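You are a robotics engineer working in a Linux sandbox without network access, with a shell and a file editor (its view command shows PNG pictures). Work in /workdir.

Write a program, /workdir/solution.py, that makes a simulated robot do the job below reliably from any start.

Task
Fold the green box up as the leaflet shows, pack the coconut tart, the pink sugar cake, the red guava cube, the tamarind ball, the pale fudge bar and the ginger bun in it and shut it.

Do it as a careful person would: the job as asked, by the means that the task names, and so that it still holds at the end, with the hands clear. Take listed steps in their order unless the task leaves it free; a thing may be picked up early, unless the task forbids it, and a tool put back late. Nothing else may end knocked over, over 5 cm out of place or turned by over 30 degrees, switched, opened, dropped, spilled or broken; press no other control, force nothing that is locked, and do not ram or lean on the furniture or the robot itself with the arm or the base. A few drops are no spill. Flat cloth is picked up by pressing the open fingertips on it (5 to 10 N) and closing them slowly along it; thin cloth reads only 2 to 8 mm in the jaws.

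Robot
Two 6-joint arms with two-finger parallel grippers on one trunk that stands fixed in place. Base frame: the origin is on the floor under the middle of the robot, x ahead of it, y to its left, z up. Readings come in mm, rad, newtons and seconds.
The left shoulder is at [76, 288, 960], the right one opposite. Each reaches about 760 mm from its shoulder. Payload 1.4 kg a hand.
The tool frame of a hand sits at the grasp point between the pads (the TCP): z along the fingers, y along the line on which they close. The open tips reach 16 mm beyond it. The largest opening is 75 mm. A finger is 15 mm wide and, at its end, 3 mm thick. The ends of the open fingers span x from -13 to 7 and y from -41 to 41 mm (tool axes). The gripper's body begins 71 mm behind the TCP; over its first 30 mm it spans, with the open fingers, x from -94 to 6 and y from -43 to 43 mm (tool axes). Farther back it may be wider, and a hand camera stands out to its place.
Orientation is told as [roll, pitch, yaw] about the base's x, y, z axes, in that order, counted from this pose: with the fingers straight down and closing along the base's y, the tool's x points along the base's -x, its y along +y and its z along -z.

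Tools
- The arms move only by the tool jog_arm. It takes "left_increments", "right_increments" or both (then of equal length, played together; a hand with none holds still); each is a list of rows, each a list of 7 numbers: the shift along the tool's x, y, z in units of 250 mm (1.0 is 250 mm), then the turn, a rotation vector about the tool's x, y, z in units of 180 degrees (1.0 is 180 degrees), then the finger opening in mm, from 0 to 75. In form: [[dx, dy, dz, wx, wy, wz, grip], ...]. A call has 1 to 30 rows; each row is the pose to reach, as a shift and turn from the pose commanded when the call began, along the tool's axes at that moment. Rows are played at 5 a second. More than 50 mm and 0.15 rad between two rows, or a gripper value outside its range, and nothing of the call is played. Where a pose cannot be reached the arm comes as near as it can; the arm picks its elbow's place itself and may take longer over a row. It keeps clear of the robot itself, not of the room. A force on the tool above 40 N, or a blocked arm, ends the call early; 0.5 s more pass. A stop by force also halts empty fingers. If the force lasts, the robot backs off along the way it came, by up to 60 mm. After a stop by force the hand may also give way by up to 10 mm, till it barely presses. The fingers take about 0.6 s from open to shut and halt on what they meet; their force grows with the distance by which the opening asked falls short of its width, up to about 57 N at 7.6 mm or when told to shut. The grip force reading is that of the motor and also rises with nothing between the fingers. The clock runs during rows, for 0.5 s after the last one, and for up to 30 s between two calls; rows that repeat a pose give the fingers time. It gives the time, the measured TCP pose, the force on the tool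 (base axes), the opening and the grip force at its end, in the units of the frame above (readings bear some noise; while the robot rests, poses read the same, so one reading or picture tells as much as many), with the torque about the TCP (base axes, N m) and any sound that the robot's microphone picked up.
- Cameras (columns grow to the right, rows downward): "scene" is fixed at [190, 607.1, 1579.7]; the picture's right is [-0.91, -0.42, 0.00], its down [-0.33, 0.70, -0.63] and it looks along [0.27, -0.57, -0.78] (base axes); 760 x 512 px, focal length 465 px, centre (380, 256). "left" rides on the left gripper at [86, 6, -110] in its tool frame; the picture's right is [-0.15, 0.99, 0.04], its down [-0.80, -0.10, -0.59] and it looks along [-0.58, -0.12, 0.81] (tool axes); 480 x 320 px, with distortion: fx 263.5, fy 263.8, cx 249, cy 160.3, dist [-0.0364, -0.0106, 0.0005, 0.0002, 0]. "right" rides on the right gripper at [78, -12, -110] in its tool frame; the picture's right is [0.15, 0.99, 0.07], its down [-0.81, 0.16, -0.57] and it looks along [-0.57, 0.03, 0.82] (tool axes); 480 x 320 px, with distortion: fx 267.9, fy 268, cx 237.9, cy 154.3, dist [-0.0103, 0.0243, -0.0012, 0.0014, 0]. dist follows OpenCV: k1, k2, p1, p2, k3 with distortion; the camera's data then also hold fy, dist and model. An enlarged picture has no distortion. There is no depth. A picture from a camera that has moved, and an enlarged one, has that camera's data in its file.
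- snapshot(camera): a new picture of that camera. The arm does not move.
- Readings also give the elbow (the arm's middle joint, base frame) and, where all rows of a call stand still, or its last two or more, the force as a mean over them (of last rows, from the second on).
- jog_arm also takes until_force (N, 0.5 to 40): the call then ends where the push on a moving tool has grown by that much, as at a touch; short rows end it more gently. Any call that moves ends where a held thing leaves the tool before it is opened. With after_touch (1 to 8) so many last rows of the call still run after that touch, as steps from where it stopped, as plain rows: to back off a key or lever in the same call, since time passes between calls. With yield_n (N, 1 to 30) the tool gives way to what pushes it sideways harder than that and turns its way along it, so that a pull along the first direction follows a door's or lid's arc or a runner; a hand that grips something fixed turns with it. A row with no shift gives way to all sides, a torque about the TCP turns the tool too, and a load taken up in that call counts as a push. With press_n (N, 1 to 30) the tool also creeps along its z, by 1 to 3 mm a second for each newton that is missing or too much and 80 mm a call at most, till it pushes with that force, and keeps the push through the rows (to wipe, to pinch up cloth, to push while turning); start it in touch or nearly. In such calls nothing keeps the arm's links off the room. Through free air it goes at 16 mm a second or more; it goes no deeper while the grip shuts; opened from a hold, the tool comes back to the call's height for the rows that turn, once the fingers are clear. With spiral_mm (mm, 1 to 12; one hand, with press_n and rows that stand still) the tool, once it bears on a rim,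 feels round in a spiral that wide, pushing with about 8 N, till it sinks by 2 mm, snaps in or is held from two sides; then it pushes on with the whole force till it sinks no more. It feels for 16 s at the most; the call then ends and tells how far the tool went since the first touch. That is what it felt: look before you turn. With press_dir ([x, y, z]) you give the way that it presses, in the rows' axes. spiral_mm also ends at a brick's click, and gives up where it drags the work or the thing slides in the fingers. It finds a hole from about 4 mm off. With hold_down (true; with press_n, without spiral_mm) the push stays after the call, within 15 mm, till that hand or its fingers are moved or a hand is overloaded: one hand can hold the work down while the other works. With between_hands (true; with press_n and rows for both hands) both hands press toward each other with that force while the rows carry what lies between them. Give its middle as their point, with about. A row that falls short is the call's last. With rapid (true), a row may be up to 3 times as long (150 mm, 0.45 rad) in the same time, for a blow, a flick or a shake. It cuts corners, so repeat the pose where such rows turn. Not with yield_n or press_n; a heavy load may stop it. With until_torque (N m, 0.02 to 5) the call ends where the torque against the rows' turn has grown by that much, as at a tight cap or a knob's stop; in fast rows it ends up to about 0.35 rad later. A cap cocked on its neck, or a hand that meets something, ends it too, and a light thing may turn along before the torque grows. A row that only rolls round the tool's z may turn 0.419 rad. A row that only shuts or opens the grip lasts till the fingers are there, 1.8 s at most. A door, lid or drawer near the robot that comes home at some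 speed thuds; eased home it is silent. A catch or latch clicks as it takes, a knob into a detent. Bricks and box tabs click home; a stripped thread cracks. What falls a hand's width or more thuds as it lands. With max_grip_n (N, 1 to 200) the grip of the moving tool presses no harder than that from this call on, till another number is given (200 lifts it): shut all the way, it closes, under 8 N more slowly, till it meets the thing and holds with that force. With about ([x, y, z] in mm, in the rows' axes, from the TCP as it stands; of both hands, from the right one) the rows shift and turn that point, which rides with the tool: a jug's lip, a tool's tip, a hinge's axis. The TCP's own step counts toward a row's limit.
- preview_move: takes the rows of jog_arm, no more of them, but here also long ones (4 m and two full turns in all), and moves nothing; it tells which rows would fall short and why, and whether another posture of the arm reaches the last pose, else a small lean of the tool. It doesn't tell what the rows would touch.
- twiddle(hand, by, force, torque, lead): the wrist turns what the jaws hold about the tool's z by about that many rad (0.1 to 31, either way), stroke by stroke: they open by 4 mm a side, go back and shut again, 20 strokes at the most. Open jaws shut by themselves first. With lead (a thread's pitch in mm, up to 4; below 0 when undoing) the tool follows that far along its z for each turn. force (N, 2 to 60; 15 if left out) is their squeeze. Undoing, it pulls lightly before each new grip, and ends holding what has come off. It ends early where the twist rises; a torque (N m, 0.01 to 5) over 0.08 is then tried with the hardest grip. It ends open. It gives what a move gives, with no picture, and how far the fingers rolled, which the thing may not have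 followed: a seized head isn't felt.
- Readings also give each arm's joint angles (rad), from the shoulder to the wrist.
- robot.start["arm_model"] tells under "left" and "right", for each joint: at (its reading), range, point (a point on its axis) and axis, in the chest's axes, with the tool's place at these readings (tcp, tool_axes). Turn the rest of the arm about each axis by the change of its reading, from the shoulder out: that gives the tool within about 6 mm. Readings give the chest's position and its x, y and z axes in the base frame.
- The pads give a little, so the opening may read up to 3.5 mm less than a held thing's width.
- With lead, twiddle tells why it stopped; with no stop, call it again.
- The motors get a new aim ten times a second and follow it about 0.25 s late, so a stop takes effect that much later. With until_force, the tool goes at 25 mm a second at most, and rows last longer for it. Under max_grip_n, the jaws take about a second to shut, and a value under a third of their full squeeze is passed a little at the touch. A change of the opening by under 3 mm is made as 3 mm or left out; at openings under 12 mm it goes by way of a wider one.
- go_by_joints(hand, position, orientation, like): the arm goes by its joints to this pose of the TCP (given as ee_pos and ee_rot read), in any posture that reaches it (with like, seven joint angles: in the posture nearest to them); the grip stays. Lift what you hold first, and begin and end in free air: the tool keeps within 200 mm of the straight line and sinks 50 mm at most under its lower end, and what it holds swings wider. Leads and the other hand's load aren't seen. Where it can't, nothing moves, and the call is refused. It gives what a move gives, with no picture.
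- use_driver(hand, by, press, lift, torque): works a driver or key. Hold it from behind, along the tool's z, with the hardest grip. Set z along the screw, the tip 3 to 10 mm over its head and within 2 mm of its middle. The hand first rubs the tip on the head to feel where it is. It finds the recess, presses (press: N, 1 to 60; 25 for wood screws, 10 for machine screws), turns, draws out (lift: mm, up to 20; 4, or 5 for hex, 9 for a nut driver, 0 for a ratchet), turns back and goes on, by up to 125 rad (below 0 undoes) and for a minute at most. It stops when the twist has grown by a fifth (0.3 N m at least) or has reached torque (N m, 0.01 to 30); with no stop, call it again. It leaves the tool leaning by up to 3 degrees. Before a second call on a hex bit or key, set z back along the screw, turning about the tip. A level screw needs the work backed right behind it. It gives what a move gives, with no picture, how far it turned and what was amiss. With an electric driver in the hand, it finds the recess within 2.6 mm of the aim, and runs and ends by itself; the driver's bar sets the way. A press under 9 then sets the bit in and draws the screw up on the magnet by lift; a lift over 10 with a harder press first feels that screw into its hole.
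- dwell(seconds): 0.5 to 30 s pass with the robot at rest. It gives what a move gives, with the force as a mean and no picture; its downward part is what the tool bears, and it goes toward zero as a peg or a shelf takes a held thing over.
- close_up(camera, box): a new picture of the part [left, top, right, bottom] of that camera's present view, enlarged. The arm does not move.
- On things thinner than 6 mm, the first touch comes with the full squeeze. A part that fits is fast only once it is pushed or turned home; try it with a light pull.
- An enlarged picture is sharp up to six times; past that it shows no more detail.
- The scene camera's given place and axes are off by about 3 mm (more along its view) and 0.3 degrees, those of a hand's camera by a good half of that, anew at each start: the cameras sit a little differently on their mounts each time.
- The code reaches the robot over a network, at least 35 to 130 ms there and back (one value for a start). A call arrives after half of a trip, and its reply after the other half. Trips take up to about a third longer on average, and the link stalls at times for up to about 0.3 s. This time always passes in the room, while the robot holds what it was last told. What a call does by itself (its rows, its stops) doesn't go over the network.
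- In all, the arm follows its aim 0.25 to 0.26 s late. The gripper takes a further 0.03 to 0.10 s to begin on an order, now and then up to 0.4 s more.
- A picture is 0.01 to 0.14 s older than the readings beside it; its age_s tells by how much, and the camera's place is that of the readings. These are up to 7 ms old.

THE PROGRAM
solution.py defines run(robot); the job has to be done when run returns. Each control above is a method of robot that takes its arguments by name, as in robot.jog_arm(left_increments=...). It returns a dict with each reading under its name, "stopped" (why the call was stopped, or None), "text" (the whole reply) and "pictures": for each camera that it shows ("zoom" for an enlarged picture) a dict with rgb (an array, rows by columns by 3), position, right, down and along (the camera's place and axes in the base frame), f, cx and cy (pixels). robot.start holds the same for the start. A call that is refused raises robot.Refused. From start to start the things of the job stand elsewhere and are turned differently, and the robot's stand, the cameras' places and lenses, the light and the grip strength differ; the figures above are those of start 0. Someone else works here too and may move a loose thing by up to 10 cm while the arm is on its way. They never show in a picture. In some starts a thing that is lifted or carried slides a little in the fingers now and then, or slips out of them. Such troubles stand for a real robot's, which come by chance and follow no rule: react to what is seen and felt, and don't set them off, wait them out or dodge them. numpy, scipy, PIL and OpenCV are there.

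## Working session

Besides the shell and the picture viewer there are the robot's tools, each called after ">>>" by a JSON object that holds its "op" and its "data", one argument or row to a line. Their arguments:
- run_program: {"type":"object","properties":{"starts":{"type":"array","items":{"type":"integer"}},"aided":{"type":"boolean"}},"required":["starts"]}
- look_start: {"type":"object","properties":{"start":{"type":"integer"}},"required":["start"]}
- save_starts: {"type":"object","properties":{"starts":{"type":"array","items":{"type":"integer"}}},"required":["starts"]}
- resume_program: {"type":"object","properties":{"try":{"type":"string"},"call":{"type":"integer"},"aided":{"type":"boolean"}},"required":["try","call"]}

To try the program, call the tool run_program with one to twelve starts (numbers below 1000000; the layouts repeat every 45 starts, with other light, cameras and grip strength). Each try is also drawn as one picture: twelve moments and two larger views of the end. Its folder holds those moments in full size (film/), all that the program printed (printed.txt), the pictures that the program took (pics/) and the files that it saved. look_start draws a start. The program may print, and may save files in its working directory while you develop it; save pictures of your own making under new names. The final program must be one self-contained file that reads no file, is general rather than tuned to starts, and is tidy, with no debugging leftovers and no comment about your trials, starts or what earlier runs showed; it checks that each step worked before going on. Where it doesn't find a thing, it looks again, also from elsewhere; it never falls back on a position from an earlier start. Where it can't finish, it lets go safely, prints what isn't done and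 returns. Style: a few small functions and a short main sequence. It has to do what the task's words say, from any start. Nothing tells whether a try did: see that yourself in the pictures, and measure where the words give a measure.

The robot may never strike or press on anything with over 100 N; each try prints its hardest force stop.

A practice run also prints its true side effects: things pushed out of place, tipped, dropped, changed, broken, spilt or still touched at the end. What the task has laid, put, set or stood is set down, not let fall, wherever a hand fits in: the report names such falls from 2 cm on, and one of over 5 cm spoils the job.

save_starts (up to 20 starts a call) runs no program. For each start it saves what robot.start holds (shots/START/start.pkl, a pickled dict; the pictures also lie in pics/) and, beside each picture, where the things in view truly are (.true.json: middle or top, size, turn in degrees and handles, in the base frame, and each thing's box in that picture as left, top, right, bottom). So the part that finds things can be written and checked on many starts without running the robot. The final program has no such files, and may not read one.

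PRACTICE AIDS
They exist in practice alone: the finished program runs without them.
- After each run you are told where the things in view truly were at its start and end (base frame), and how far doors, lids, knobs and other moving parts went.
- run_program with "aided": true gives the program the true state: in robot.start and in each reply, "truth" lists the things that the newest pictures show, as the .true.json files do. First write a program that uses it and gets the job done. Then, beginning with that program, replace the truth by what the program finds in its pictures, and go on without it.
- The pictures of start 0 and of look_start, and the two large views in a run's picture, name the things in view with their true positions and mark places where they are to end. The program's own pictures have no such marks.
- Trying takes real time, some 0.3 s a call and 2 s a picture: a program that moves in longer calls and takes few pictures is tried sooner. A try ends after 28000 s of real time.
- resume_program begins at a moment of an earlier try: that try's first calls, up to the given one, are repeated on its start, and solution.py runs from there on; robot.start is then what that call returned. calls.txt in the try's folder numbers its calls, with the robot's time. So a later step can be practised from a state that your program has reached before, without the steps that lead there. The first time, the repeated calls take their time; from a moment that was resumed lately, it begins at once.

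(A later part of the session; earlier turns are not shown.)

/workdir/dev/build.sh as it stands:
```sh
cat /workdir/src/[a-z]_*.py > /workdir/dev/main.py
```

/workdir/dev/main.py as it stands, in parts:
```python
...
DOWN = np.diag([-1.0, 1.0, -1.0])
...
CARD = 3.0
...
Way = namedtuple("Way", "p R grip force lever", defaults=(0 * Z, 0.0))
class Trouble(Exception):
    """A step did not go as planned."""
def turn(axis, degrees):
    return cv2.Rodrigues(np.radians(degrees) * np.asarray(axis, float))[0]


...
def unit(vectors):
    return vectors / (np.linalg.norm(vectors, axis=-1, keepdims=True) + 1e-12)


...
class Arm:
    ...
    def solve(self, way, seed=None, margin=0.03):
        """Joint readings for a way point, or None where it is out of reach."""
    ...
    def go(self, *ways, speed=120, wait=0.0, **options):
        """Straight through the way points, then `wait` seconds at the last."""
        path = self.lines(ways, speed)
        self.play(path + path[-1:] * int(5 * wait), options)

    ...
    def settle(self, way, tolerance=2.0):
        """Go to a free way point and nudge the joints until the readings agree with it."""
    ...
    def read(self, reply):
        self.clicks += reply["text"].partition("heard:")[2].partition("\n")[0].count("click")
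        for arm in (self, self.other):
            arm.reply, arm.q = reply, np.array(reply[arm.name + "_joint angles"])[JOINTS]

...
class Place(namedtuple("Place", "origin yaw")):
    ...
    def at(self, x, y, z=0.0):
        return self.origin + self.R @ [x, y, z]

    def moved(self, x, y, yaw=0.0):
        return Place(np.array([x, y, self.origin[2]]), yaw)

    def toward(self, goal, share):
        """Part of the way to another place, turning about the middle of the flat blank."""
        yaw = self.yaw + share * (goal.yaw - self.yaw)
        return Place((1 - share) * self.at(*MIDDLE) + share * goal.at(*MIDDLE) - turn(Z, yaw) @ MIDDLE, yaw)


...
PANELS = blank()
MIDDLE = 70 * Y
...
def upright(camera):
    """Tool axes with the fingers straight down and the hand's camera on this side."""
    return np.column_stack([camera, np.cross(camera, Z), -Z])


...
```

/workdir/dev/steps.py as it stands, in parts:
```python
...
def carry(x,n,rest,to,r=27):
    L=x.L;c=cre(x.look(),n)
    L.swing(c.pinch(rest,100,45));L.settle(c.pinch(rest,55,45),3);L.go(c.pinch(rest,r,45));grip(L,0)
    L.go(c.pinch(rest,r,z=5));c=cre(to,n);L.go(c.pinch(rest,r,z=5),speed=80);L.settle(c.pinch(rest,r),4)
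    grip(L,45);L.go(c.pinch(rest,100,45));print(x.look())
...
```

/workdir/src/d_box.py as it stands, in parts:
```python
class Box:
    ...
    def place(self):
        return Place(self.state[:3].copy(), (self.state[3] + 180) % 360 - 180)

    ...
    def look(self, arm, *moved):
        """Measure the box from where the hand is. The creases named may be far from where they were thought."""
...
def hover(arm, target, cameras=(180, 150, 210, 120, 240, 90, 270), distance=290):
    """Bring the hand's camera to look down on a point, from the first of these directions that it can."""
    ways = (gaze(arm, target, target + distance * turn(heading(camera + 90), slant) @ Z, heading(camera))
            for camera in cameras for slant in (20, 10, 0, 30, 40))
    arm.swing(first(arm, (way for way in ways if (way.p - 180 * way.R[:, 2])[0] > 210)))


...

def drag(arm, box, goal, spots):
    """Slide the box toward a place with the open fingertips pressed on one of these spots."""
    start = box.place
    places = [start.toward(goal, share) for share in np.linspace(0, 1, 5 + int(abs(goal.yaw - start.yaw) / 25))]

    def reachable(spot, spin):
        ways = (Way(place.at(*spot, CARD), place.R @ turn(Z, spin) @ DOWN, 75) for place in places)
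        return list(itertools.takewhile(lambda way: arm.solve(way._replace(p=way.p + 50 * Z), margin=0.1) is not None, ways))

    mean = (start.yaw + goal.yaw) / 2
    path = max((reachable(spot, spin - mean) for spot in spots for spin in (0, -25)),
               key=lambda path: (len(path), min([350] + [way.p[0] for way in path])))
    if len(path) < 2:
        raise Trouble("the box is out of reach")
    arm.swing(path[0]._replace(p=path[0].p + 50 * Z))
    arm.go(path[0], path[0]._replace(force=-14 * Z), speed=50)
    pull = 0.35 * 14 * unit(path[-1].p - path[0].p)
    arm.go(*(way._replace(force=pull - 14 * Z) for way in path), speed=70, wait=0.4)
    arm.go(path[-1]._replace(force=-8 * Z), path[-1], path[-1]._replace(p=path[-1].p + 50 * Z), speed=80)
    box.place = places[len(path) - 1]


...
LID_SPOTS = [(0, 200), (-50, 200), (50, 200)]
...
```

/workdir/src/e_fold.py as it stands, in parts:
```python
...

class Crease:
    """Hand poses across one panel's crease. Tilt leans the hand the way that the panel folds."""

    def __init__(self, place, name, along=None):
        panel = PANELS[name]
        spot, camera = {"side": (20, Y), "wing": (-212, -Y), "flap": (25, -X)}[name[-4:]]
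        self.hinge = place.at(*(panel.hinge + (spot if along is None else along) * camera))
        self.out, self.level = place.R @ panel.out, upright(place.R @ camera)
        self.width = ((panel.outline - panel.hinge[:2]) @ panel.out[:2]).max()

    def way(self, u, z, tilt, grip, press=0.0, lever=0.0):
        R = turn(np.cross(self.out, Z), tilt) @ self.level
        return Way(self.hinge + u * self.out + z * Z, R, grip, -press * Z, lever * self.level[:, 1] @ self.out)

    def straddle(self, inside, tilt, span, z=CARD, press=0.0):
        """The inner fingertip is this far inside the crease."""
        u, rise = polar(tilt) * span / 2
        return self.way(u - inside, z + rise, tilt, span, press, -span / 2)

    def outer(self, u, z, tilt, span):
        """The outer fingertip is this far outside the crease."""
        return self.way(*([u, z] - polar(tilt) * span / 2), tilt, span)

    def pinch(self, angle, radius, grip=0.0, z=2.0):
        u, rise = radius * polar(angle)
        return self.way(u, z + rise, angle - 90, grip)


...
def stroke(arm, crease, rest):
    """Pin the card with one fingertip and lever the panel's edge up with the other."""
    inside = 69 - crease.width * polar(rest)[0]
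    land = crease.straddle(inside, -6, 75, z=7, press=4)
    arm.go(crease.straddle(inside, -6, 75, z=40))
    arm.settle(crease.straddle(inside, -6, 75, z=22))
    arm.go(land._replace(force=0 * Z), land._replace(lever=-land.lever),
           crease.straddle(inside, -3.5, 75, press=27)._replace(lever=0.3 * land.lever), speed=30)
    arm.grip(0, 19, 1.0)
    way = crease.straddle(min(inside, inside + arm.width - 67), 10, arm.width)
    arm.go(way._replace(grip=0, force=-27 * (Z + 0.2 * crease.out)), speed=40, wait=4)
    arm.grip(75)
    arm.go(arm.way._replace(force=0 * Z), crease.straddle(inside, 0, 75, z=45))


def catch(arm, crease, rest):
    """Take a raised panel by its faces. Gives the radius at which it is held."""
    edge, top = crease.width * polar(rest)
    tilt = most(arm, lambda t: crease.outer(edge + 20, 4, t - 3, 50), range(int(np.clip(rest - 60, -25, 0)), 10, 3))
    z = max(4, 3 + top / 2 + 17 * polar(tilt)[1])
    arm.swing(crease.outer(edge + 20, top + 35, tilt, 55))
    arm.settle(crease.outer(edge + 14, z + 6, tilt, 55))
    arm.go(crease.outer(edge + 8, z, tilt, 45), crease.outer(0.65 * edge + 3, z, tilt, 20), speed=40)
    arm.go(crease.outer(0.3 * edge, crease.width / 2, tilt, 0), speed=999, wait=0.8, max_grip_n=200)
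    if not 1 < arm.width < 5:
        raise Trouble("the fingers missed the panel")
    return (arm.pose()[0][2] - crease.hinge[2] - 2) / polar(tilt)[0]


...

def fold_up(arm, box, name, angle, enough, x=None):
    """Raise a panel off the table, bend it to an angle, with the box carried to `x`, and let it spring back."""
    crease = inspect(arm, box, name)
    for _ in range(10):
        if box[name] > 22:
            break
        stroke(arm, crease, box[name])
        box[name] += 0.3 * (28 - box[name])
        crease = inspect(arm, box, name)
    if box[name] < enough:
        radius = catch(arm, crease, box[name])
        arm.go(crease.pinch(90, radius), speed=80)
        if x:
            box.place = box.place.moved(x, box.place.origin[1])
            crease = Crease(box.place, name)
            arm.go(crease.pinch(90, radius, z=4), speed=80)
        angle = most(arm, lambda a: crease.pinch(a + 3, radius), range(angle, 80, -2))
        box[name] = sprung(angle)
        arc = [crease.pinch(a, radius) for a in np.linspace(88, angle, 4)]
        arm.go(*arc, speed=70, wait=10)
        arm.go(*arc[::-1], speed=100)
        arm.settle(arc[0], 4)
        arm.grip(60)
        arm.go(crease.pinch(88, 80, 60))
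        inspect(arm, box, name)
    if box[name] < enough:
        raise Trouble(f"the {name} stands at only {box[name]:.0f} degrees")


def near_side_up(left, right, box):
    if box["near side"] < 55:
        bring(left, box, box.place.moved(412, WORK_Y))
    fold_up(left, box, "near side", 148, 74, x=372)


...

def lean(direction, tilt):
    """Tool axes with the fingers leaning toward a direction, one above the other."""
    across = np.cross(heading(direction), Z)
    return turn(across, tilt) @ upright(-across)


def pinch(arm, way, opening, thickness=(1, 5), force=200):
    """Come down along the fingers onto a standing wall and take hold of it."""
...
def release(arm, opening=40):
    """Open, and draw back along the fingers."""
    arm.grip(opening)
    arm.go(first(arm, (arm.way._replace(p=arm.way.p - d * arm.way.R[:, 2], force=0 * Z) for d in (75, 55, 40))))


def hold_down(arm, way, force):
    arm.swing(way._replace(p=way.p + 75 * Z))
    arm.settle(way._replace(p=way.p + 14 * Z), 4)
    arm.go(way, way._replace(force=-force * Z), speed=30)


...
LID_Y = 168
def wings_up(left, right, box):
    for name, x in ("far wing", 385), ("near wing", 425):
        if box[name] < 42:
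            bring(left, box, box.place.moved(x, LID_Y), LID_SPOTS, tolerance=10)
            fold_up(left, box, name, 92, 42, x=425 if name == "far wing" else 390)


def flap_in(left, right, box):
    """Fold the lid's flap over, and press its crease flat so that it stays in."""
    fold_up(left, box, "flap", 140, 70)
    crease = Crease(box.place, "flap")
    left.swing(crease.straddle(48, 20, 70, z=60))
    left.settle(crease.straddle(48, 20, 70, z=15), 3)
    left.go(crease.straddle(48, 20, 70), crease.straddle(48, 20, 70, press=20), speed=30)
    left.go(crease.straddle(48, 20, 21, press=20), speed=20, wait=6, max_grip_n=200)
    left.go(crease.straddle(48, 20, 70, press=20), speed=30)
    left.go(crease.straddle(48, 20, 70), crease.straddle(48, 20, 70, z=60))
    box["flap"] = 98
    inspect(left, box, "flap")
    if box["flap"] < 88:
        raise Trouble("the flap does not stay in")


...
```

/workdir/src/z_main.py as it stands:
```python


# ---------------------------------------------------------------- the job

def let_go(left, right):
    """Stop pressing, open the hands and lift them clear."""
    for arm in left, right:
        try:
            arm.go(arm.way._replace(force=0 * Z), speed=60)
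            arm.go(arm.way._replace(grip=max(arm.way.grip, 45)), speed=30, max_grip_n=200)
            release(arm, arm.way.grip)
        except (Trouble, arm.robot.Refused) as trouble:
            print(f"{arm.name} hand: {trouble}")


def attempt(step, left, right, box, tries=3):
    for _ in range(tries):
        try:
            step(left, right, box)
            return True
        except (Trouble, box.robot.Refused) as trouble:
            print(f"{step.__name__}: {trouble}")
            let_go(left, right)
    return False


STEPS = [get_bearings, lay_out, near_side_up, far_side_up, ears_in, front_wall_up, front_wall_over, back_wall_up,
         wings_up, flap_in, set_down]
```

>>> {"op": "run_program", "data": {
  "starts": [2,7,11,16],
  "aided": true
}}

```text
start 2: the program ran to its end; ended at 310 s after 168 calls; force stops 0; side effects: none; picture: runs/101_start2/film.png
truly, at the start (base frame, mm): green box middle [454.0, 43.0, 740.0], turned 21.0 degrees; coconut tart middle [495.0, -316.0, 753.0], turned 88.0 degrees; green box inside top [453.0, 44.0, 742.0], turned 21.0 degrees; pink sugar cake middle [440.0, -214.0, 755.0], turned 171.0 degrees; red guava cube middle [369.0, -251.0, 755.0], turned -102.0 degrees; tamarind ball middle [427.0, -287.0, 757.0], turned 91.0 degrees; pale fudge bar middle [538.0, -268.0, 752.0], turned 150.0 degrees; ginger bun middle [393.0, -175.0, 755.0], turned 69.0 degrees; green box left side middle [334.0, -4.0, 740.0], turned to 0.0 degrees (shut 90.0, open 0.0); green box left back ear middle [298.0, 92.0, 740.0], turned to 0.0 degrees (shut 90.0, open 0.0); baking tray middle [446.0, -262.0, 743.0], turned -112.0 degrees; green box left front ear middle [373.0, -102.0, 740.0], turned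 to 0.0 degrees (shut 90.0, open 0.0); green box left lid wing middle [270.0, 190.0, 740.0], turned to 0.0 degrees (shut 90.0, open 0.0); green box back wall middle [417.0, 139.0, 740.0], turned to -0.0 degrees (shut 90.0, open 0.0); green box front wall middle [491.0, -53.0, 740.0], turned to -0.0 degrees (shut 90.0, open 0.0); green box lid middle [381.0, 230.0, 740.0], turned to 0.0 degrees (shut 90.0, open 0.0)
truly, at the end (base frame, mm): green box middle [436.0, 284.0, 740.0], turned 19.0 degrees; coconut tart middle [495.0, -316.0, 753.0], turned 88.0 degrees; green box inside top [436.0, 285.0, 742.0], turned 19.0 degrees; pink sugar cake middle [440.0, -214.0, 755.0], turned 171.0 degrees; red guava cube middle [369.0, -251.0, 755.0], turned -102.0 degrees; tamarind ball middle [427.0, -287.0, 757.0], turned 91.0 degrees; pale fudge bar middle [538.0, -268.0, 752.0], turned 150.0 degrees; ginger bun middle [393.0, -175.0, 755.0], turned 69.0 degrees; green box back wall middle [403.0, 381.0, 740.0], turned to -0.0 degrees (shut 90.0, open 0.0); green box left back ear middle [282.0, 340.0, 740.0], turned to 0.1 degrees (shut 90.0, open 0.0); green box left side middle [315.0, 242.0, 740.0], turned to 0.0 degrees (shut 90.0, open 0.0); green box lid middle [371.0, 474.0, 740.0], turned to -0.0 degrees (shut 90.0, open 0.0); green box right back ear middle [524.0, 422.0, 740.0], turned to 0.1 degrees (shut 90.0, open 0.0); green box left lid wing middle [258.0, 439.0, 740.0], turned to 0.1 degrees (shut 90.0, open 0.0); green box right side middle [558.0, 325.0, 740.0], turned to 0.1 degrees (shut 90.0, open 0.0); green box front wall middle [469.0, 186.0, 740.0], turned to 0.0 degrees (shut 90.0, open 0.0)
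truly, parts that move: green box left side turns from 90 (shut) to 0 (open) degrees: 0 at the start, 0 to 0 on the way, 0 at the end; green box left back ear turns from 90 (shut) to 0 (open) degrees: 0 at the start, 0 to 0.1 on the way, 0.1 at the end; green box left front ear turns from 90 (shut) to 0 (open) degrees: 0 at the start, 0 to 0 on the way, 0 at the end; green box left lid wing turns from 90 (shut) to 0 (open) degrees: 0 at the start, 0 to 0.1 on the way, 0.1 at the end; green box back wall turns from 90 (shut) to 0 (open) degrees: -0 at the start, -0 to -0 on the way, -0 at the end; green box front wall turns from 90 (shut) to 0 (open) degrees: -0 at the start, -0 to -0 on the way, 0 at the end; green box lid turns from 90 (shut) to 0 (open) degrees: 0 at the start, 0 to 0 on the way, -0 at the end; green box wall top turns from 90 (shut) to 0 (open) degrees: -0 at the start, -0 to -0 on the way, -0 at the end
FAILED lay_out

start 7: the program ran to its end; ended at 349 s after 194 calls; force stops 0; side effects: none; picture: runs/101_start7/film.png
truly, at the start (base frame, mm): green box middle [317.0, 155.0, 734.0], turned -27.0 degrees; coconut tart middle [611.0, -345.0, 747.0], turned -88.0 degrees; green box inside top [318.0, 157.0, 735.0], turned -27.0 degrees; pink sugar cake middle [669.0, -341.0, 747.0], turned -69.0 degrees; red guava cube middle [548.0, -294.0, 749.0], turned 148.0 degrees; tamarind ball middle [621.0, -252.0, 751.0], turned 45.0 degrees; pale fudge bar middle [500.0, -249.0, 746.0], turned 10.0 degrees; ginger bun middle [599.0, -180.0, 747.0], turned 156.0 degrees; green box wall top middle [259.0, 41.0, 734.0], turned to -0.0 degrees (shut 90.0, open 0.0); green box front wall middle [270.0, 63.0, 734.0],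 turned to -0.0 degrees (shut 90.0, open 0.0); green box inner wall middle [248.0, 19.0, 734.0], turned to 0.0 degrees (shut 90.0, open 0.0); green box right front ear middle [384.0, 3.0, 734.0], turned to 0.0 degrees (shut 90.0, open 0.0); green box left front ear middle [156.0, 119.0, 734.0], turned to 0.0 degrees (shut 90.0, open 0.0); green box right side middle [432.0, 97.0, 734.0], turned to 0.0 degrees (shut 90.0, open 0.0); green box left side middle [203.0, 213.0, 734.0], turned to 0.0 degrees (shut 90.0, open 0.0); green box back wall middle [364.0, 247.0, 734.0], turned to -0.0 degrees (shut 90.0, open 0.0)
truly, at the end (base frame, mm): green box middle [375.0, 276.0, 734.0], turned -10.0 degrees; coconut tart middle [611.0, -345.0, 747.0], turned -88.0 degrees; green box inside top [375.0, 278.0, 735.0], turned -10.0 degrees; pink sugar cake middle [669.0, -341.0, 747.0], turned -69.0 degrees; red guava cube middle [548.0, -294.0, 749.0], turned 148.0 degrees; tamarind ball middle [621.0, -252.0, 751.0], turned 45.0 degrees; pale fudge bar middle [500.0, -249.0, 746.0], turned 10.0 degrees; ginger bun middle [599.0, -180.0, 747.0], turned 156.0 degrees; green box back wall middle [392.0, 378.0, 734.0], turned to -0.0 degrees (shut 90.0, open 0.0); green box right back ear middle [518.0, 356.0, 734.0], turned to 0.1 degrees (shut 90.0, open 0.0); green box right side middle [501.0, 255.0, 734.0], turned to 0.0 degrees (shut 90.0, open 0.0); green box lid middle [408.0, 475.0, 734.0], turned to 0.0 degrees (shut 90.0, open 0.0); green box left back ear middle [266.0, 399.0, 734.0], turned to 0.0 degrees (shut 90.0, open 0.0); green box left side middle [248.0, 298.0, 734.0], turned to 0.1 degrees (shut 90.0, open 0.0); green box front wall middle [357.0,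 175.0, 734.0], turned to 0.0 degrees (shut 90.0, open 0.0); green box right lid wing middle [525.0, 458.0, 734.0], turned to 0.0 degrees (shut 90.0, open 0.0)
truly, parts that move: green box wall top turns from 90 (shut) to 0 (open) degrees: -0 at the start, -0 to -0 on the way, -0 at the end; green box front wall turns from 90 (shut) to 0 (open) degrees: -0 at the start, -0 to -0 on the way, 0 at the end; green box inner wall turns from 90 (shut) to 0 (open) degrees: 0 at the start, 0 to 0 on the way, 0 at the end; green box right front ear turns from 90 (shut) to 0 (open) degrees: 0 at the start, 0 to 0 on the way, 0 at the end; green box left front ear turns from 90 (shut) to 0 (open) degrees: 0 at the start, 0 to 0 on the way, 0 at the end; green box right side turns from 90 (shut) to 0 (open) degrees: 0 at the start, 0 to 0 on the way, 0 at the end; green box left side turns from 90 (shut) to 0 (open) degrees: 0 at the start, 0 to 0.1 on the way, 0.1 at the end; green box back wall turns from 90 (shut) to 0 (open) degrees: -0 at the start, -0 to -0 on the way, -0 at the end
FAILED lay_out

start 11: the program ran to its end; ended at 317 s after 182 calls; force stops 0; side effects: none; picture: runs/101_start11/film.png
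truly, at the start (base frame, mm): green box middle [483.0, -34.0, 736.0], turned -19.0 degrees; coconut tart middle [554.0, -305.0, 749.0], turned -26.0 degrees; green box inside top [483.0, -32.0, 737.0], turned -19.0 degrees; pink sugar cake middle [610.0, -450.0, 751.0], turned 139.0 degrees; red guava cube middle [544.0, -375.0, 751.0], turned -14.0 degrees; tamarind ball middle [463.0, -406.0, 752.0], turned -29.0 degrees; pale fudge bar middle [465.0, -318.0, 750.0], turned -95.0 degrees; ginger bun middle [520.0, -487.0, 749.0], turned 160.0 degrees; green box left side middle [361.0, 8.0, 736.0], turned to 0.0 degrees (shut 90.0, open 0.0); green box left front ear middle [327.0, -92.0, 736.0], turned to 0.0 degrees (shut 90.0, open 0.0); green box left back ear middle [395.0, 105.0, 736.0], turned to 0.0 degrees (shut 90.0, open 0.0); green box front wall middle [449.0, -131.0, 736.0], turned to -0.0 degrees (shut 90.0, open 0.0); green box wall top middle [441.0, -155.0, 736.0], turned to -0.0 degrees (shut 90.0, open 0.0); green box inner wall middle [433.0, -178.0, 736.0], turned to 0.0 degrees (shut 90.0, open 0.0); green box back wall middle [516.0, 64.0, 736.0], turned to -0.0 degrees (shut 90.0, open 0.0); green box left lid wing middle [437.0, 198.0, 736.0], turned to 0.0 degrees (shut 90.0, open 0.0)
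truly, at the end (base frame, mm): green box middle [405.0, 278.0, 736.0], turned -9.0 degrees; coconut tart middle [554.0, -305.0, 749.0], turned -26.0 degrees; green box inside top [406.0, 280.0, 737.0], turned -9.0 degrees; pink sugar cake middle [610.0, -450.0, 751.0], turned 139.0 degrees; red guava cube middle [544.0, -375.0, 751.0], turned -14.0 degrees; tamarind ball middle [463.0, -406.0, 752.0], turned -29.0 degrees; pale fudge bar middle [465.0, -318.0, 750.0], turned -95.0 degrees; ginger bun middle [520.0, -487.0, 749.0], turned 160.0 degrees; green box back wall middle [421.0, 380.0, 736.0], turned to -0.0 degrees (shut 90.0, open 0.0); green box left side middle [279.0, 297.0, 736.0], turned to 0.0 degrees (shut 90.0, open 0.0); green box lid middle [436.0, 477.0, 736.0], turned to 0.0 degrees (shut 90.0, open 0.0); green box right back ear middle [547.0, 360.0, 736.0], turned to 0.0 degrees (shut 90.0, open 0.0); green box right side middle [532.0, 259.0, 736.0], turned to 0.0 degrees (shut 90.0, open 0.0); green box front wall middle [390.0, 176.0, 736.0], turned to 0.0 degrees (shut 90.0, open 0.0); green box wall top middle [386.0, 151.0, 736.0], turned to 0.0 degrees (shut 90.0, open 0.0); green box left front ear middle [263.0, 193.0, 736.0], turned to 0.0 degrees (shut 90.0, open 0.0)
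truly, parts that move: green box left side turns from 90 (shut) to 0 (open) degrees: 0 at the start, 0 to 0 on the way, 0 at the end; green box left front ear turns from 90 (shut) to 0 (open) degrees: 0 at the start, 0 to 0 on the way, 0 at the end; green box left back ear turns from 90 (shut) to 0 (open) degrees: 0 at the start, 0 to 0 on the way, 0 at the end; green box front wall turns from 90 (shut) to 0 (open) degrees: -0 at the start, -0 to -0 on the way, 0 at the end; green box wall top turns from 90 (shut) to 0 (open) degrees: -0 at the start, -0 to -0 on the way, 0 at the end; green box inner wall turns from 90 (shut) to 0 (open) degrees: 0 at the start, 0 to 0 on the way, 0 at the end; green box back wall turns from 90 (shut) to 0 (open) degrees: -0 at the start, -0 to -0 on the way, -0 at the end; green box left lid wing turns from 90 (shut) to 0 (open) degrees: 0 at the start, 0 to 0.1 on the way, 0.1 at the end
FAILED lay_out

start 16: the program ran to its end; ended at 365 s after 190 calls; force stops 0; side effects: none; picture: runs/101_start16/film.png
truly, at the start (base frame, mm): green box middle [403.0, 201.0, 741.0], turned -165.0 degrees; coconut tart middle [479.0, -428.0, 753.0], turned -72.0 degrees; green box inside top [403.0, 200.0, 742.0], turned -165.0 degrees; pink sugar cake middle [532.0, -343.0, 756.0], turned -47.0 degrees; red guava cube middle [483.0, -362.0, 756.0], turned 103.0 degrees; tamarind ball middle [446.0, -262.0, 757.0], turned -89.0 degrees; pale fudge bar middle [559.0, -401.0, 754.0], turned 77.0 degrees; ginger bun middle [542.0, -245.0, 755.0], turned -103.0 degrees; green box right back ear middle [306.0, 69.0, 741.0], turned to 0.0 degrees (shut 90.0, open 0.0); green box right lid wing middle [342.0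, -27.0, 741.0], turned to 0.0 degrees (shut 90.0, open 0.0); green box right side middle [279.0, 168.0, 741.0], turned to 0.0 degrees (shut 90.0, open 0.0); green box back wall middle [430.0, 101.0, 741.0], turned to -0.0 degrees (shut 90.0, open 0.0); green box lid middle [455.0, 7.0, 741.0], turned to 0.0 degrees (shut 90.0, open 0.0); green box right front ear middle [252.0, 269.0, 741.0], turned to 0.0 degrees (shut 90.0, open 0.0); green box lid flap middle [480.0, -84.0, 741.0], turned to 0.0 degrees (shut 90.0, open 0.0); green box front wall middle [376.0, 301.0, 741.0], turned to -0.0 degrees (shut 90.0, open 0.0)
truly, at the end (base frame, mm): green box middle [392.0, 285.0, 741.0], turned -177.0 degrees; coconut tart middle [479.0, -428.0, 753.0], turned -72.0 degrees; green box inside top [392.0, 283.0, 742.0], turned -177.0 degrees; pink sugar cake middle [532.0, -343.0, 756.0], turned -47.0 degrees; red guava cube middle [483.0, -362.0, 756.0], turned 103.0 degrees; tamarind ball middle [446.0, -262.0, 757.0], turned -89.0 degrees; pale fudge bar middle [559.0, -401.0, 754.0], turned 77.0 degrees; ginger bun middle [542.0, -245.0, 755.0], turned -103.0 degrees; green box front wall middle [388.0, 388.0, 741.0], turned to -0.0 degrees (shut 90.0, open 0.0); green box wall top middle [386.0, 413.0, 741.0], turned to 0.1 degrees (shut 90.0, open 0.0); green box inner wall middle [385.0, 437.0, 741.0], turned to -0.0 degrees (shut 90.0, open 0.0); green box right front ear middle [260.0, 384.0, 741.0], turned to 0.0 degrees (shut 90.0, open 0.0); green box left front ear middle [515.0, 396.0, 741.0], turned to 0.1 degrees (shut 90.0, open 0.0); green box right side middle [264.0, 279.0, 741.0], turned to 0.1 degrees (shut 90.0, open 0.0); green box left side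 middle [520.0, 291.0, 741.0], turned to 0.1 degrees (shut 90.0, open 0.0); green box back wall middle [397.0, 182.0, 741.0], turned to -0.0 degrees (shut 90.0, open 0.0)
truly, parts that move: green box right back ear turns from 90 (shut) to 0 (open) degrees: 0 at the start, 0 to 0.1 on the way, 0.1 at the end; green box right lid wing turns from 90 (shut) to 0 (open) degrees: 0 at the start, 0 to 0 on the way, 0 at the end; green box right side turns from 90 (shut) to 0 (open) degrees: 0 at the start, 0 to 0.1 on the way, 0.1 at the end; green box back wall turns from 90 (shut) to 0 (open) degrees: -0 at the start, -0 to -0 on the way, -0 at the end; green box lid turns from 90 (shut) to 0 (open) degrees: 0 at the start, 0 to 0 on the way, 0 at the end; green box right front ear turns from 90 (shut) to 0 (open) degrees: 0 at the start, 0 to 0 on the way, 0 at the end; green box lid flap turns from 90 (shut) to 0 (open) degrees: 0 at the start, 0 to 0 on the way, 0 at the end; green box front wall turns from 90 (shut) to 0 (open) degrees: -0 at the start, -0 to -0 on the way, -0 at the end
FAILED lay_out
```

```bash
cd /workdir/runs; for s in 2 16; do head -14 101_start$s/log.txt; done; sed -n 5,12p 101_start11/log.txt
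```

```text
0 STEP get_bearings t 0.0 real 0
39 cal left [-2. -6. 12. 46. 21. 49.] [10.9 -1.7 -3.2] frame [-2.2 -0.5  0. ]
75 cal right [ -12.   15.   -7.  122.   20. -105.] [19.6  8.  -4.8] frame [-2.2 -0.5  0. ]
77 STEP lay_out t 168.1 real 170
79 look [451.  39.  21.] err [-1.1 -3.1  0. ] sup 0.83 {} 
85 look [441. 215.  26.] err [-2.4  0.6 -0.9] sup 0.88 {} 
91 look [438. 267.  25.] err [-0.8  1.7 -0.1] sup 0.84 {} 
97 look [434. 273.  23.] err [-0.6  1.6 -0.4] sup 0.84 {} 
103 look [432. 277.  22.] err [-1.3  1.  -0.4] sup 0.84 {} 
109 look [431. 281.  21.] err [-2.   0.1 -0.4] sup 0.84 {} 
115 look [434. 284.  20.] err [-1.1 -0.2 -0.9] sup 0.85 {} 
121 look [436. 285.  20.] err [-1.6  0.2  0.1] sup 0.83 {} 
121 !! lay_out: the box does not slide into place
131 look [436. 286.  20.] err [-2.3  1.2  0. ] sup 0.85 {} 
0 STEP get_bearings t 0.0 real 0
43 cal left [-12.  -2.   8. -24. -36.  15.] [-0.7  1.7 -2.6] frame [ 1.3 -0.3  0. ]
78 cal right [-5.  7. 22. 13. 30. 14.] [ 7.6  4.6 -0. ] frame [ 1.3 -0.3  0. ]
80 STEP lay_out t 183.8 real 184
82 look [407. 200. 195.] err [ 2.3 -0.5  0.1] sup 0.78 {} 
88 look [ 352.  355. -161.] err [-0.4  1.  -0.6] sup 0.76 {} 
94 look [ 341.  399. -161.] err [-1.6  4.  -0.1] sup 0.78 {} 
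101 look [359. 280.   0.] err [  19.5 -149.7  -28. ] sup 0.31 {} the box does not look as it should
101 FIXED
107 look [359. 280.   0.] err [  2.5 -44.7 -14. ] sup 0.36 {} the box does not look as it should
107 FIXED
113 look [359. 280.   0.] err [  1.5 -12.7 -10. ] sup 0.28 {} the box does not look as it should
113 FIXED
119 look [412. 280.   0.] err [36.7 -3.7 -6. ] sup 0.34 {} the box does not look as it should
81 look [485. -32. 341.] err [ 2.7 -4.8  0.5] sup 0.73 {} 
87 look [448. 144. -11.] err [-0.9 -3.5  0.9] sup 0.80 {} 
93 look [403. 242. -12.] err [-4.9 -3.   0.3] sup 0.73 {} 
99 look [395. 268. -14.] err [-4.8 -2.   0.1] sup 0.74 {} 
105 look [398. 275. -12.] err [-3.7 -2.9 -0.6] sup 0.76 {} 
111 look [399. 278. -11.] err [-3.6 -3.2 -0.6] sup 0.73 {} 
117 look [398. 276. -10.] err [-5.3 -5.4 -0.4] sup 0.72 {} 
123 look [401. 280. -10.] err [-3.  -3.1  0.4] sup 0.73 {} 
```

```bash
cd /workdir/src && python3 - <<'E'
s=open('d_box.py').read()
s=s[:s.index("\n\ndef drag(")]
s=s.replace("(self.state[3] + 180) % 360 - 180","(self.state[3] + 160) % 360 - 160")
open('d_box.py','w').write(s)
s=open('e_fold.py').read()
i=s.index("class Crease");j=s.index("    def straddle")
s=s[:i]+'''SIDES = "near side", "far side"
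WORK_Y = 280


class Crease:
    """Hand poses across one panel's crease. Tilt leans the hand the way that the panel folds."""

    def __init__(self, place, name, along=20):
        panel = PANELS[name]
        spot, self.camera = {"side": (along * Y, Y if place.yaw > -12 else -Y),
                             "wing": (212 * Y, -Y), "flap": (-25 * X, -X)}[name[-4:]]
        self.place, self.hinge, self.out = place, panel.hinge + spot, panel.out
        self.width = ((panel.outline - panel.hinge[:2]) @ panel.out[:2]).max()

    def way(self, u, z, tilt, grip, press=0.0, lever=0.0):
        level = upright(self.camera)
        return Way(self.place.at(*(self.hinge + u * self.out + z * Z)),
                   self.place.R @ turn(np.cross(self.out, Z), tilt) @ level,
                   grip, -press * Z, lever * level[:, 1] @ self.out)

'''+s[j:]
s=s.replace("0.2 * crease.out","0.2 * crease.place.R @ crease.out").replace("crease.hinge[2] - 2","crease.place.origin[2] - 2")
s=s.replace('''angle, enough, x=None):
    """Raise a panel off the table, bend it to an angle, with the box carried to `x`, and let it spring back."""''','''angle, enough, goal):
    """Raise a panel off the table, carry the box to a place by it, bend it to an angle and let it spring back."""''')
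s=s.replace('''        if x:
            box.place = box.place.moved(x, box.place.origin[1])
            crease = Crease(box.place, name)
            arm.go(crease.pinch(90, radius, z=4), speed=80)
''','''        carry(arm, box, goal)
        crease.place = goal
''')
i=s.index("def near_side_up");j=s.index("def lean")
s=s[:i]+'''def carry(arm, box, goal):
    """Slide the held box to a place. It is drawn clear of the things beside and behind it before it is turned."""
    start, way = box.place, arm.way
    gap = goal.at(*MIDDLE) - start.at(*MIDDLE)
    via = start._replace(origin=start.origin + [min(gap[0], -0.3 * abs(start.yaw)), max(gap[1], 0), 0])
    ways = []
    for share in np.linspace(0, 1, 2 + int(abs(goal.yaw - start.yaw) / 15)):
        place = via.toward(goal, share)
        R = place.R @ start.R.T
        ways.append(way._replace(p=place.origin + R @ (way.p - start.origin) + 2 * Z, R=R @ way.R))
    arm.go(*ways, speed=80)
    box.place = goal


def drag(arm, box, goal, spot):
    """Slide the box to a place, without turning it, with the open fingertips pressed on a spot."""
    start, box.place = box.place, goal._replace(yaw=box.place.yaw)
    begin, end = (Way(place.at(*spot, CARD), DOWN, 75) for place in (start, box.place))
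    hold_down(arm, begin, 10)
    force = 4 * unit(end.p - begin.p) - 10 * Z
    arm.go(begin._replace(force=force), end._replace(force=force), speed=70, wait=0.4)
    arm.go(end._replace(force=-6 * Z), end, end._replace(p=end.p + 50 * Z), speed=80)


def bring(arm, box, goal, tolerance=10):
    """Move the box, by a standing side if it has one, until it is seen at the place."""
    for _ in range(4):
        place = box.place
        walls = [name for name in SIDES[::-1] if box[name] > 60 and box["base"] < 15
                 and arm.solve(Crease(place, name).pinch(box[name], 80)) is not None]
        if np.linalg.norm(place.origin - goal.origin) < tolerance and (not walls or abs(place.yaw - goal.yaw) < tolerance / 2):
            return
        if walls:
            pinch(arm, Crease(place, walls[0], -10).pinch(box[walls[0]], 27), 38)
            carry(arm, box, goal)
            arm.settle(arm.way._replace(p=arm.way.p - 2 * Z), 3)
            release(arm, 38)
        else:
            spots = [(0, 200)] + [(0, 20), (-60, 60), (60, 60)] * (box["base"] < 15)
            drag(arm, box, goal, min(spots, key=lambda spot: np.linalg.norm(place.at(*spot)[:2] - [390, 300])))
        hover(arm, box.place.at(0, 170 if box["base"] > 15 else 20))
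        box.look(arm)
        tolerance += 3
    raise Trouble("the box does not slide into place")


def workable(arm, box, name):
    crease = Crease(box.place, name)
    return crease.outer(55, 0, 0, 0).p[0] > 242 and arm.solve(crease.outer(70, 40, -8, 55), margin=0.08) is not None


def sides_up(left, right, box):
    hover(left, box.place.at(0, 20))
    box.look(left, *SIDES)
    for name in sorted(SIDES, key=lambda name: not workable(left, box, name)):
        if box[name] < 74:
            if not workable(left, box, name):
                bring(left, box, box.place.moved(412 if name == "near side" else 372, WORK_Y))
            fold_up(left, box, name, 148, 74, box.place.moved(372, WORK_Y))


'''+s[j:]
s=s.replace('''bring(left, box, box.place.moved(x, LID_Y), LID_SPOTS, tolerance=10)
            fold_up(left, box, name, 92, 42, x=425 if name == "far wing" else 390)''','''if not workable(left, box, name):
                bring(left, box, box.place.moved(x, LID_Y))
            fold_up(left, box, name, 92, 42, box.place.moved(810 - x, LID_Y))''')
s=s.replace('fold_up(left, box, "flap", 140, 70)','fold_up(left, box, "flap", 140, 70, box.place.moved(385, LID_Y))')
s=s.replace('* (box["base"] < 15)','* int(box["base"] < 15)')
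open('e_fold.py','w').write(s)
s=open('z_main.py').read().replace("lay_out, near_side_up, far_side_up","sides_up")
open('z_main.py','w').write(s)
E
cd ../dev; sh build.sh; python3 dry2.py 16; for i in 1 3 4 7 9 11 13 14 15 18; do python3 dry2.py $i sides_up | tail -n +2 |sed "s/'z': ([^)]*)//"; done
```

```text
get_bearings 44 {'plate': (23, 'get_bearings:593')}
sides_up 107 {'z': (22, 'sides_up:772>fold_up:704')}
ears_in 55 {'z': (29, 'ears_in:831>hold_down:802'), 'hands': (33, 'ears_in:834>ear_in:819')}
front_wall_up 21 {}
front_wall_over 34 {}
back_wall_up 12 {}
wings_up 106 {}
flap_in 60 {'z': (34, 'flap_in:1000>fold_up:704')}
set_down 11 {}
sides_up 107 {}
sides_up 113 {, 'plate': (24, 'fold_up:697>catch:671')}
sides_up 116 {, 'plate': (31, 'fold_up:697>catch:672')}
sides_up 116 {}
sides_up 113 {, 'plate': (24, 'fold_up:697>catch:671')}
sides_up 107 {}
sides_up 107 {, 'plate': (30, 'fold_up:697>catch:672')}
sides_up 107 {, 'plate': (34, 'fold_up:699>carry:724')}
sides_up 116 {}
sides_up 107 {}
```

>>> {"op": "run_program", "data": {
  "starts": [2,7,11,16],
  "aided": true
}}

```text
start 2: the program ran to its end; ended at 960 s after 465 calls; force stops 0; side effects: none; picture: runs/102_start2/film.png
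truly, at the start (base frame, mm): green box middle [454.0, 43.0, 740.0], turned 21.0 degrees; coconut tart middle [495.0, -316.0, 753.0], turned 88.0 degrees; green box inside top [453.0, 44.0, 742.0], turned 21.0 degrees; pink sugar cake middle [440.0, -214.0, 755.0], turned 171.0 degrees; red guava cube middle [369.0, -251.0, 755.0], turned -102.0 degrees; tamarind ball middle [427.0, -287.0, 757.0], turned 91.0 degrees; pale fudge bar middle [538.0, -268.0, 752.0], turned 150.0 degrees; ginger bun middle [393.0, -175.0, 755.0], turned 69.0 degrees; green box left side middle [334.0, -4.0, 740.0], turned to 0.0 degrees (shut 90.0, open 0.0); green box left back ear middle [298.0, 92.0, 740.0], turned to 0.0 degrees (shut 90.0, open 0.0); baking tray middle [446.0, -262.0, 743.0], turned -112.0 degrees; green box left front ear middle [373.0, -102.0, 740.0], turned to 0.0 degrees (shut 90.0, open 0.0); green box left lid wing middle [270.0, 190.0, 740.0], turned to 0.0 degrees (shut 90.0, open 0.0); green box back wall middle [417.0, 139.0, 740.0], turned to -0.0 degrees (shut 90.0, open 0.0); green box front wall middle [491.0, -53.0, 740.0], turned to -0.0 degrees (shut 90.0, open 0.0); green box lid middle [381.0, 230.0, 740.0], turned to 0.0 degrees (shut 90.0, open 0.0)
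truly, at the end (base frame, mm): green box middle [401.0, 336.0, 740.0], turned -2.0 degrees; coconut tart middle [495.0, -316.0, 753.0], turned 88.0 degrees; green box inside top [401.0, 338.0, 742.0], turned -2.0 degrees; pink sugar cake middle [439.0, -214.0, 755.0], turned 171.0 degrees; red guava cube middle [368.0, -251.0, 755.0], turned -102.0 degrees; tamarind ball middle [427.0, -288.0, 757.0], turned 91.0 degrees; pale fudge bar middle [537.0, -268.0, 753.0], turned 150.0 degrees; ginger bun middle [392.0, -176.0, 755.0], turned 69.0 degrees; green box inner wall middle [397.0, 220.0, 794.0], turned to 8.8 degrees (shut 90.0, open 0.0); green box wall top middle [397.0, 220.0, 770.0], turned to 45.6 degrees (shut 90.0, open 0.0); green box left front ear middle [317.0, 260.0, 765.0], turned to 88.3 degrees (shut 90.0, open 0.0); green box front wall middle [398.0, 237.0, 754.0], turned to 37.5 degrees (shut 90.0, open 0.0); green box right front ear middle [479.0, 254.0, 763.0], turned to 88.9 degrees (shut 90.0, open 0.0); green box left side middle [293.0, 340.0, 762.0], turned to 84.2 degrees (shut 90.0, open 0.0); green box right side middle [509.0, 332.0, 762.0], turned to 86.8 degrees (shut 90.0, open 0.0); green box left back ear middle [319.0, 418.0, 764.0], turned to 87.4 degrees (shut 90.0, open 0.0)
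truly, parts that move: green box left side turns from 90 (shut) to 0 (open) degrees: 0 at the start, 0 to 140.9 on the way, 84.2 at the end; green box left back ear turns from 90 (shut) to 0 (open) degrees: 0 at the start, -10.6 to 148.1 on the way, 87.4 at the end; green box left front ear turns from 90 (shut) to 0 (open) degrees: 0 at the start, -10.3 to 149.2 on the way, 88.3 at the end; green box left lid wing turns from 90 (shut) to 0 (open) degrees: 0 at the start, 0 to 0.6 on the way, 0.6 at the end; green box back wall turns from 90 (shut) to 0 (open) degrees: -0 at the start, -0.5 to 13.2 on the way, -0 at the end; green box front wall turns from 90 (shut) to 0 (open) degrees: -0 at the start, -2.2 to 92.2 on the way, 37.5 at the end; green box lid turns from 90 (shut) to 0 (open) degrees: 0 at the start, 0 to 4 on the way, 4 at the end; green box wall top turns from 90 (shut) to 0 (open) degrees: -0 at the start, -0.1 to 77.9 on the way, 45.6 at the end
FAILED front_wall_over

start 7: the program ran to its end; ended at 956 s after 462 calls; force stops 0; side effects: none; picture: runs/102_start7/film.png
truly, at the start (base frame, mm): green box middle [317.0, 155.0, 734.0], turned -27.0 degrees; coconut tart middle [611.0, -345.0, 747.0], turned -88.0 degrees; green box inside top [318.0, 157.0, 735.0], turned -27.0 degrees; pink sugar cake middle [669.0, -341.0, 747.0], turned -69.0 degrees; red guava cube middle [548.0, -294.0, 749.0], turned 148.0 degrees; tamarind ball middle [621.0, -252.0, 751.0], turned 45.0 degrees; pale fudge bar middle [500.0, -249.0, 746.0], turned 10.0 degrees; ginger bun middle [599.0, -180.0, 747.0], turned 156.0 degrees; green box wall top middle [259.0, 41.0, 734.0], turned to -0.0 degrees (shut 90.0, open 0.0);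 green box front wall middle [270.0, 63.0, 734.0], turned to -0.0 degrees (shut 90.0, open 0.0); green box inner wall middle [248.0, 19.0, 734.0], turned to 0.0 degrees (shut 90.0, open 0.0); green box right front ear middle [384.0, 3.0, 734.0], turned to 0.0 degrees (shut 90.0, open 0.0); green box left front ear middle [156.0, 119.0, 734.0], turned to 0.0 degrees (shut 90.0, open 0.0); green box right side middle [432.0, 97.0, 734.0], turned to 0.0 degrees (shut 90.0, open 0.0); green box left side middle [203.0, 213.0, 734.0], turned to 0.0 degrees (shut 90.0, open 0.0); green box back wall middle [364.0, 247.0, 734.0], turned to -0.0 degrees (shut 90.0, open 0.0)
truly, at the end (base frame, mm): green box middle [383.0, 270.0, 734.0], turned -3.0 degrees; green box inside top [383.0, 272.0, 735.0], turned -3.0 degrees; tamarind ball middle [621.0, -252.0, 751.0], turned 45.0 degrees; pale fudge bar middle [500.0, -249.0, 746.0], turned 10.0 degrees; ginger bun middle [599.0, -180.0, 747.0], turned 156.0 degrees; green box inner wall middle [378.0, 184.0, 783.0], turned to 46.8 degrees (shut 90.0, open 0.0); green box wall top middle [377.0, 164.0, 771.0], turned to 56.8 degrees (shut 90.0, open 0.0); green box front wall middle [378.0, 175.0, 751.0], turned to 52.6 degrees (shut 90.0, open 0.0); green box right front ear middle [460.0, 186.0, 757.0], turned to 87.6 degrees (shut 90.0, open 0.0); green box left front ear middle [297.0, 196.0, 758.0], turned to 87.4 degrees (shut 90.0, open 0.0); green box right side middle [491.0, 264.0, 755.0], turned to 85.4 degrees (shut 90.0, open 0.0); green box left side middle [274.0, 276.0, 755.0], turned to 83.2 degrees (shut 90.0, open 0.0); green box right back ear middle [472.0, 344.0, 757.0], turned to 87.1 degrees (shut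 90.0, open 0.0); green box left back ear middle [303.0, 354.0, 758.0], turned to 87.3 degrees (shut 90.0, open 0.0); green box back wall middle [389.0, 373.0, 734.0], turned to -0.0 degrees (shut 90.0, open 0.0); green box lid middle [395.0, 471.0, 734.0], turned to 0.0 degrees (shut 90.0, open 0.0)
truly, parts that move: green box wall top turns from 90 (shut) to 0 (open) degrees: -0 at the start, -0.1 to 97.5 on the way, 56.8 at the end; green box front wall turns from 90 (shut) to 0 (open) degrees: -0 at the start, -2 to 91.9 on the way, 52.6 at the end; green box inner wall turns from 90 (shut) to 0 (open) degrees: 0 at the start, 0 to 81.1 on the way, 46.8 at the end; green box right front ear turns from 90 (shut) to 0 (open) degrees: 0 at the start, -15.2 to 149.9 on the way, 87.6 at the end; green box left front ear turns from 90 (shut) to 0 (open) degrees: 0 at the start, -7 to 149.8 on the way, 87.4 at the end; green box right side turns from 90 (shut) to 0 (open) degrees: 0 at the start, 0 to 143.1 on the way, 85.4 at the end; green box left side turns from 90 (shut) to 0 (open) degrees: 0 at the start, 0 to 139.3 on the way, 83.2 at the end; green box back wall turns from 90 (shut) to 0 (open) degrees: -0 at the start, -0.8 to 11.8 on the way, -0 at the end
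FAILED front_wall_over

start 11: the program ran to its end; ended at 815 s after 405 calls; force stops 0; side effects: none; picture: runs/102_start11/film.png
truly, at the start (base frame, mm): green box middle [483.0, -34.0, 736.0], turned -19.0 degrees; coconut tart middle [554.0, -305.0, 749.0], turned -26.0 degrees; green box inside top [483.0, -32.0, 737.0], turned -19.0 degrees; pink sugar cake middle [610.0, -450.0, 751.0], turned 139.0 degrees; red guava cube middle [544.0, -375.0, 751.0], turned -14.0 degrees; tamarind ball middle [463.0, -406.0, 752.0], turned -29.0 degrees; pale fudge bar middle [465.0, -318.0, 750.0], turned -95.0 degrees; ginger bun middle [520.0, -487.0, 749.0], turned 160.0 degrees; green box left side middle [361.0, 8.0, 736.0], turned to 0.0 degrees (shut 90.0, open 0.0); green box left front ear middle [327.0, -92.0, 736.0], turned to 0.0 degrees (shut 90.0, open 0.0); green box left back ear middle [395.0, 105.0, 736.0], turned to 0.0 degrees (shut 90.0, open 0.0); green box front wall middle [449.0, -131.0, 736.0], turned to -0.0 degrees (shut 90.0, open 0.0); green box wall top middle [441.0, -155.0, 736.0], turned to -0.0 degrees (shut 90.0, open 0.0); green box inner wall middle [433.0, -178.0, 736.0], turned to 0.0 degrees (shut 90.0, open 0.0); green box back wall middle [516.0, 64.0, 736.0], turned to -0.0 degrees (shut 90.0, open 0.0); green box left lid wing middle [437.0, 198.0, 736.0], turned to 0.0 degrees (shut 90.0, open 0.0)
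truly, at the end (base frame, mm): green box middle [387.0, 355.0, 736.0], turned 2.0 degrees; coconut tart middle [554.0, -305.0, 749.0], turned -26.0 degrees; green box inside top [387.0, 357.0, 737.0], turned 2.0 degrees; pink sugar cake middle [610.0, -450.0, 751.0], turned 139.0 degrees; red guava cube middle [544.0, -375.0, 751.0], turned -14.0 degrees; tamarind ball middle [463.0, -406.0, 752.0], turned -29.0 degrees; pale fudge bar middle [465.0, -318.0, 750.0], turned -95.0 degrees; ginger bun middle [520.0, -487.0, 749.0], turned 160.0 degrees; green box inner wall middle [390.0, 251.0, 799.0], turned to 1.5 degrees (shut 90.0, open 0.0); green box wall top middle [390.0, 249.0, 775.0], turned to 38.7 degrees (shut 90.0, open 0.0); green box back wall middle [383.0, 458.0, 736.0], turned to -0.0 degrees (shut 90.0, open 0.0); green box right back ear middle [469.0, 436.0, 760.0], turned to 88.9 degrees (shut 90.0, open 0.0); green box left back ear middle [299.0, 432.0, 760.0], turned to 87.3 degrees (shut 90.0, open 0.0); green box right side middle [496.0, 359.0, 757.0], turned to 82.5 degrees (shut 90.0, open 0.0); green box front wall middle [390.0, 261.0, 754.0], turned to 54.7 degrees (shut 90.0, open 0.0); green box left side middle [277.0, 352.0, 757.0], turned to 82.3 degrees (shut 90.0, open 0.0)
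truly, parts that move: green box left side turns from 90 (shut) to 0 (open) degrees: 0 at the start, 0 to 138.4 on the way, 82.3 at the end; green box left front ear turns from 90 (shut) to 0 (open) degrees: 0 at the start, -5.8 to 148.1 on the way, 87.5 at the end; green box left back ear turns from 90 (shut) to 0 (open) degrees: 0 at the start, -6 to 148.1 on the way, 87.3 at the end; green box front wall turns from 90 (shut) to 0 (open) degrees: -0 at the start, -1.7 to 95.7 on the way, 54.7 at the end; green box wall top turns from 90 (shut) to 0 (open) degrees: -0 at the start, -0.1 to 68.5 on the way, 38.7 at the end; green box inner wall turns from 90 (shut) to 0 (open) degrees: 0 at the start, 0 to 12.4 on the way, 1.5 at the end; green box back wall turns from 90 (shut) to 0 (open) degrees: -0 at the start, -0.9 to 13.6 on the way, -0 at the end; green box left lid wing turns from 90 (shut) to 0 (open) degrees: 0 at the start, 0 to 0.1 on the way, 0.1 at the end
FAILED front_wall_over

start 16: the program ran to its end; ended at 1017 s after 498 calls; force stops 0; side effects: none; picture: runs/102_start16/film.png
truly, at the start (base frame, mm): green box middle [403.0, 201.0, 741.0], turned -165.0 degrees; coconut tart middle [479.0, -428.0, 753.0], turned -72.0 degrees; green box inside top [403.0, 200.0, 742.0], turned -165.0 degrees; pink sugar cake middle [532.0, -343.0, 756.0], turned -47.0 degrees; red guava cube middle [483.0, -362.0, 756.0], turned 103.0 degrees; tamarind ball middle [446.0, -262.0, 757.0], turned -89.0 degrees; pale fudge bar middle [559.0, -401.0, 754.0], turned 77.0 degrees; ginger bun middle [542.0, -245.0, 755.0], turned -103.0 degrees; green box right back ear middle [306.0, 69.0, 741.0], turned to 0.0 degrees (shut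 90.0, open 0.0); green box right lid wing middle [342.0, -27.0, 741.0], turned to 0.0 degrees (shut 90.0, open 0.0); green box right side middle [279.0, 168.0, 741.0], turned to 0.0 degrees (shut 90.0, open 0.0); green box back wall middle [430.0, 101.0, 741.0], turned to -0.0 degrees (shut 90.0, open 0.0); green box lid middle [455.0, 7.0, 741.0], turned to 0.0 degrees (shut 90.0, open 0.0); green box right front ear middle [252.0, 269.0, 741.0], turned to 0.0 degrees (shut 90.0, open 0.0); green box lid flap middle [480.0, -84.0, 741.0], turned to 0.0 degrees (shut 90.0, open 0.0); green box front wall middle [376.0, 301.0, 741.0], turned to -0.0 degrees (shut 90.0, open 0.0)
truly, at the end (base frame, mm): green box middle [379.0, 271.0, 741.0], turned 1.0 degrees; green box inside top [379.0, 272.0, 742.0], turned 1.0 degrees; pink sugar cake middle [532.0, -343.0, 756.0], turned -47.0 degrees; tamarind ball middle [446.0, -262.0, 757.0], turned -89.0 degrees; pale fudge bar middle [559.0, -401.0, 754.0], turned 77.0 degrees; ginger bun middle [542.0, -245.0, 755.0], turned -103.0 degrees; green box wall top middle [380.0, 192.0, 784.0], turned to 79.4 degrees (shut 90.0, open 0.0); green box inner wall middle [380.0, 196.0, 764.0], turned to 99.5 degrees (shut 90.0, open 0.0); green box front wall middle [380.0, 189.0, 762.0], turned to 89.4 degrees (shut 90.0, open 0.0); green box left side middle [272.0, 270.0, 762.0], turned to 88.6 degrees (shut 90.0, open 0.0); green box right side middle [486.0, 272.0, 762.0], turned to 88.6 degrees (shut 90.0, open 0.0); green box left back ear middle [295.0, 349.0, 763.0], turned to 87.4 degrees (shut 90.0, open 0.0); green box right back ear middle [461.0, 350.0, 763.0], turned to 89.0 degrees (shut 90.0, open 0.0); green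 box back wall middle [378.0, 374.0, 741.0], turned to -0.1 degrees (shut 90.0, open 0.0); green box lid middle [377.0, 472.0, 741.0], turned to 0.1 degrees (shut 90.0, open 0.0); green box left lid wing middle [258.0, 474.0, 741.0], turned to 0.5 degrees (shut 90.0, open 0.0)
truly, parts that move: green box right back ear turns from 90 (shut) to 0 (open) degrees: 0 at the start, -25.3 to 151.3 on the way, 89 at the end; green box right lid wing turns from 90 (shut) to 0 (open) degrees: 0 at the start, 0 to 0.3 on the way, 0.3 at the end; green box right side turns from 90 (shut) to 0 (open) degrees: 0 at the start, -0.1 to 146.5 on the way, 88.6 at the end; green box back wall turns from 90 (shut) to 0 (open) degrees: -0 at the start, -3 to 13.1 on the way, -0.1 at the end; green box lid turns from 90 (shut) to 0 (open) degrees: 0 at the start, -1.8 to 3.9 on the way, 0.1 at the end; green box right front ear turns from 90 (shut) to 0 (open) degrees: 0 at the start, -24.8 to 148.6 on the way, 89.5 at the end; green box lid flap turns from 90 (shut) to 0 (open) degrees: 0 at the start, 0 to 0 on the way, 0 at the end; green box front wall turns from 90 (shut) to 0 (open) degrees: -0 at the start, -2.1 to 91.5 on the way, 89.4 at the end
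FAILED back_wall_up
```

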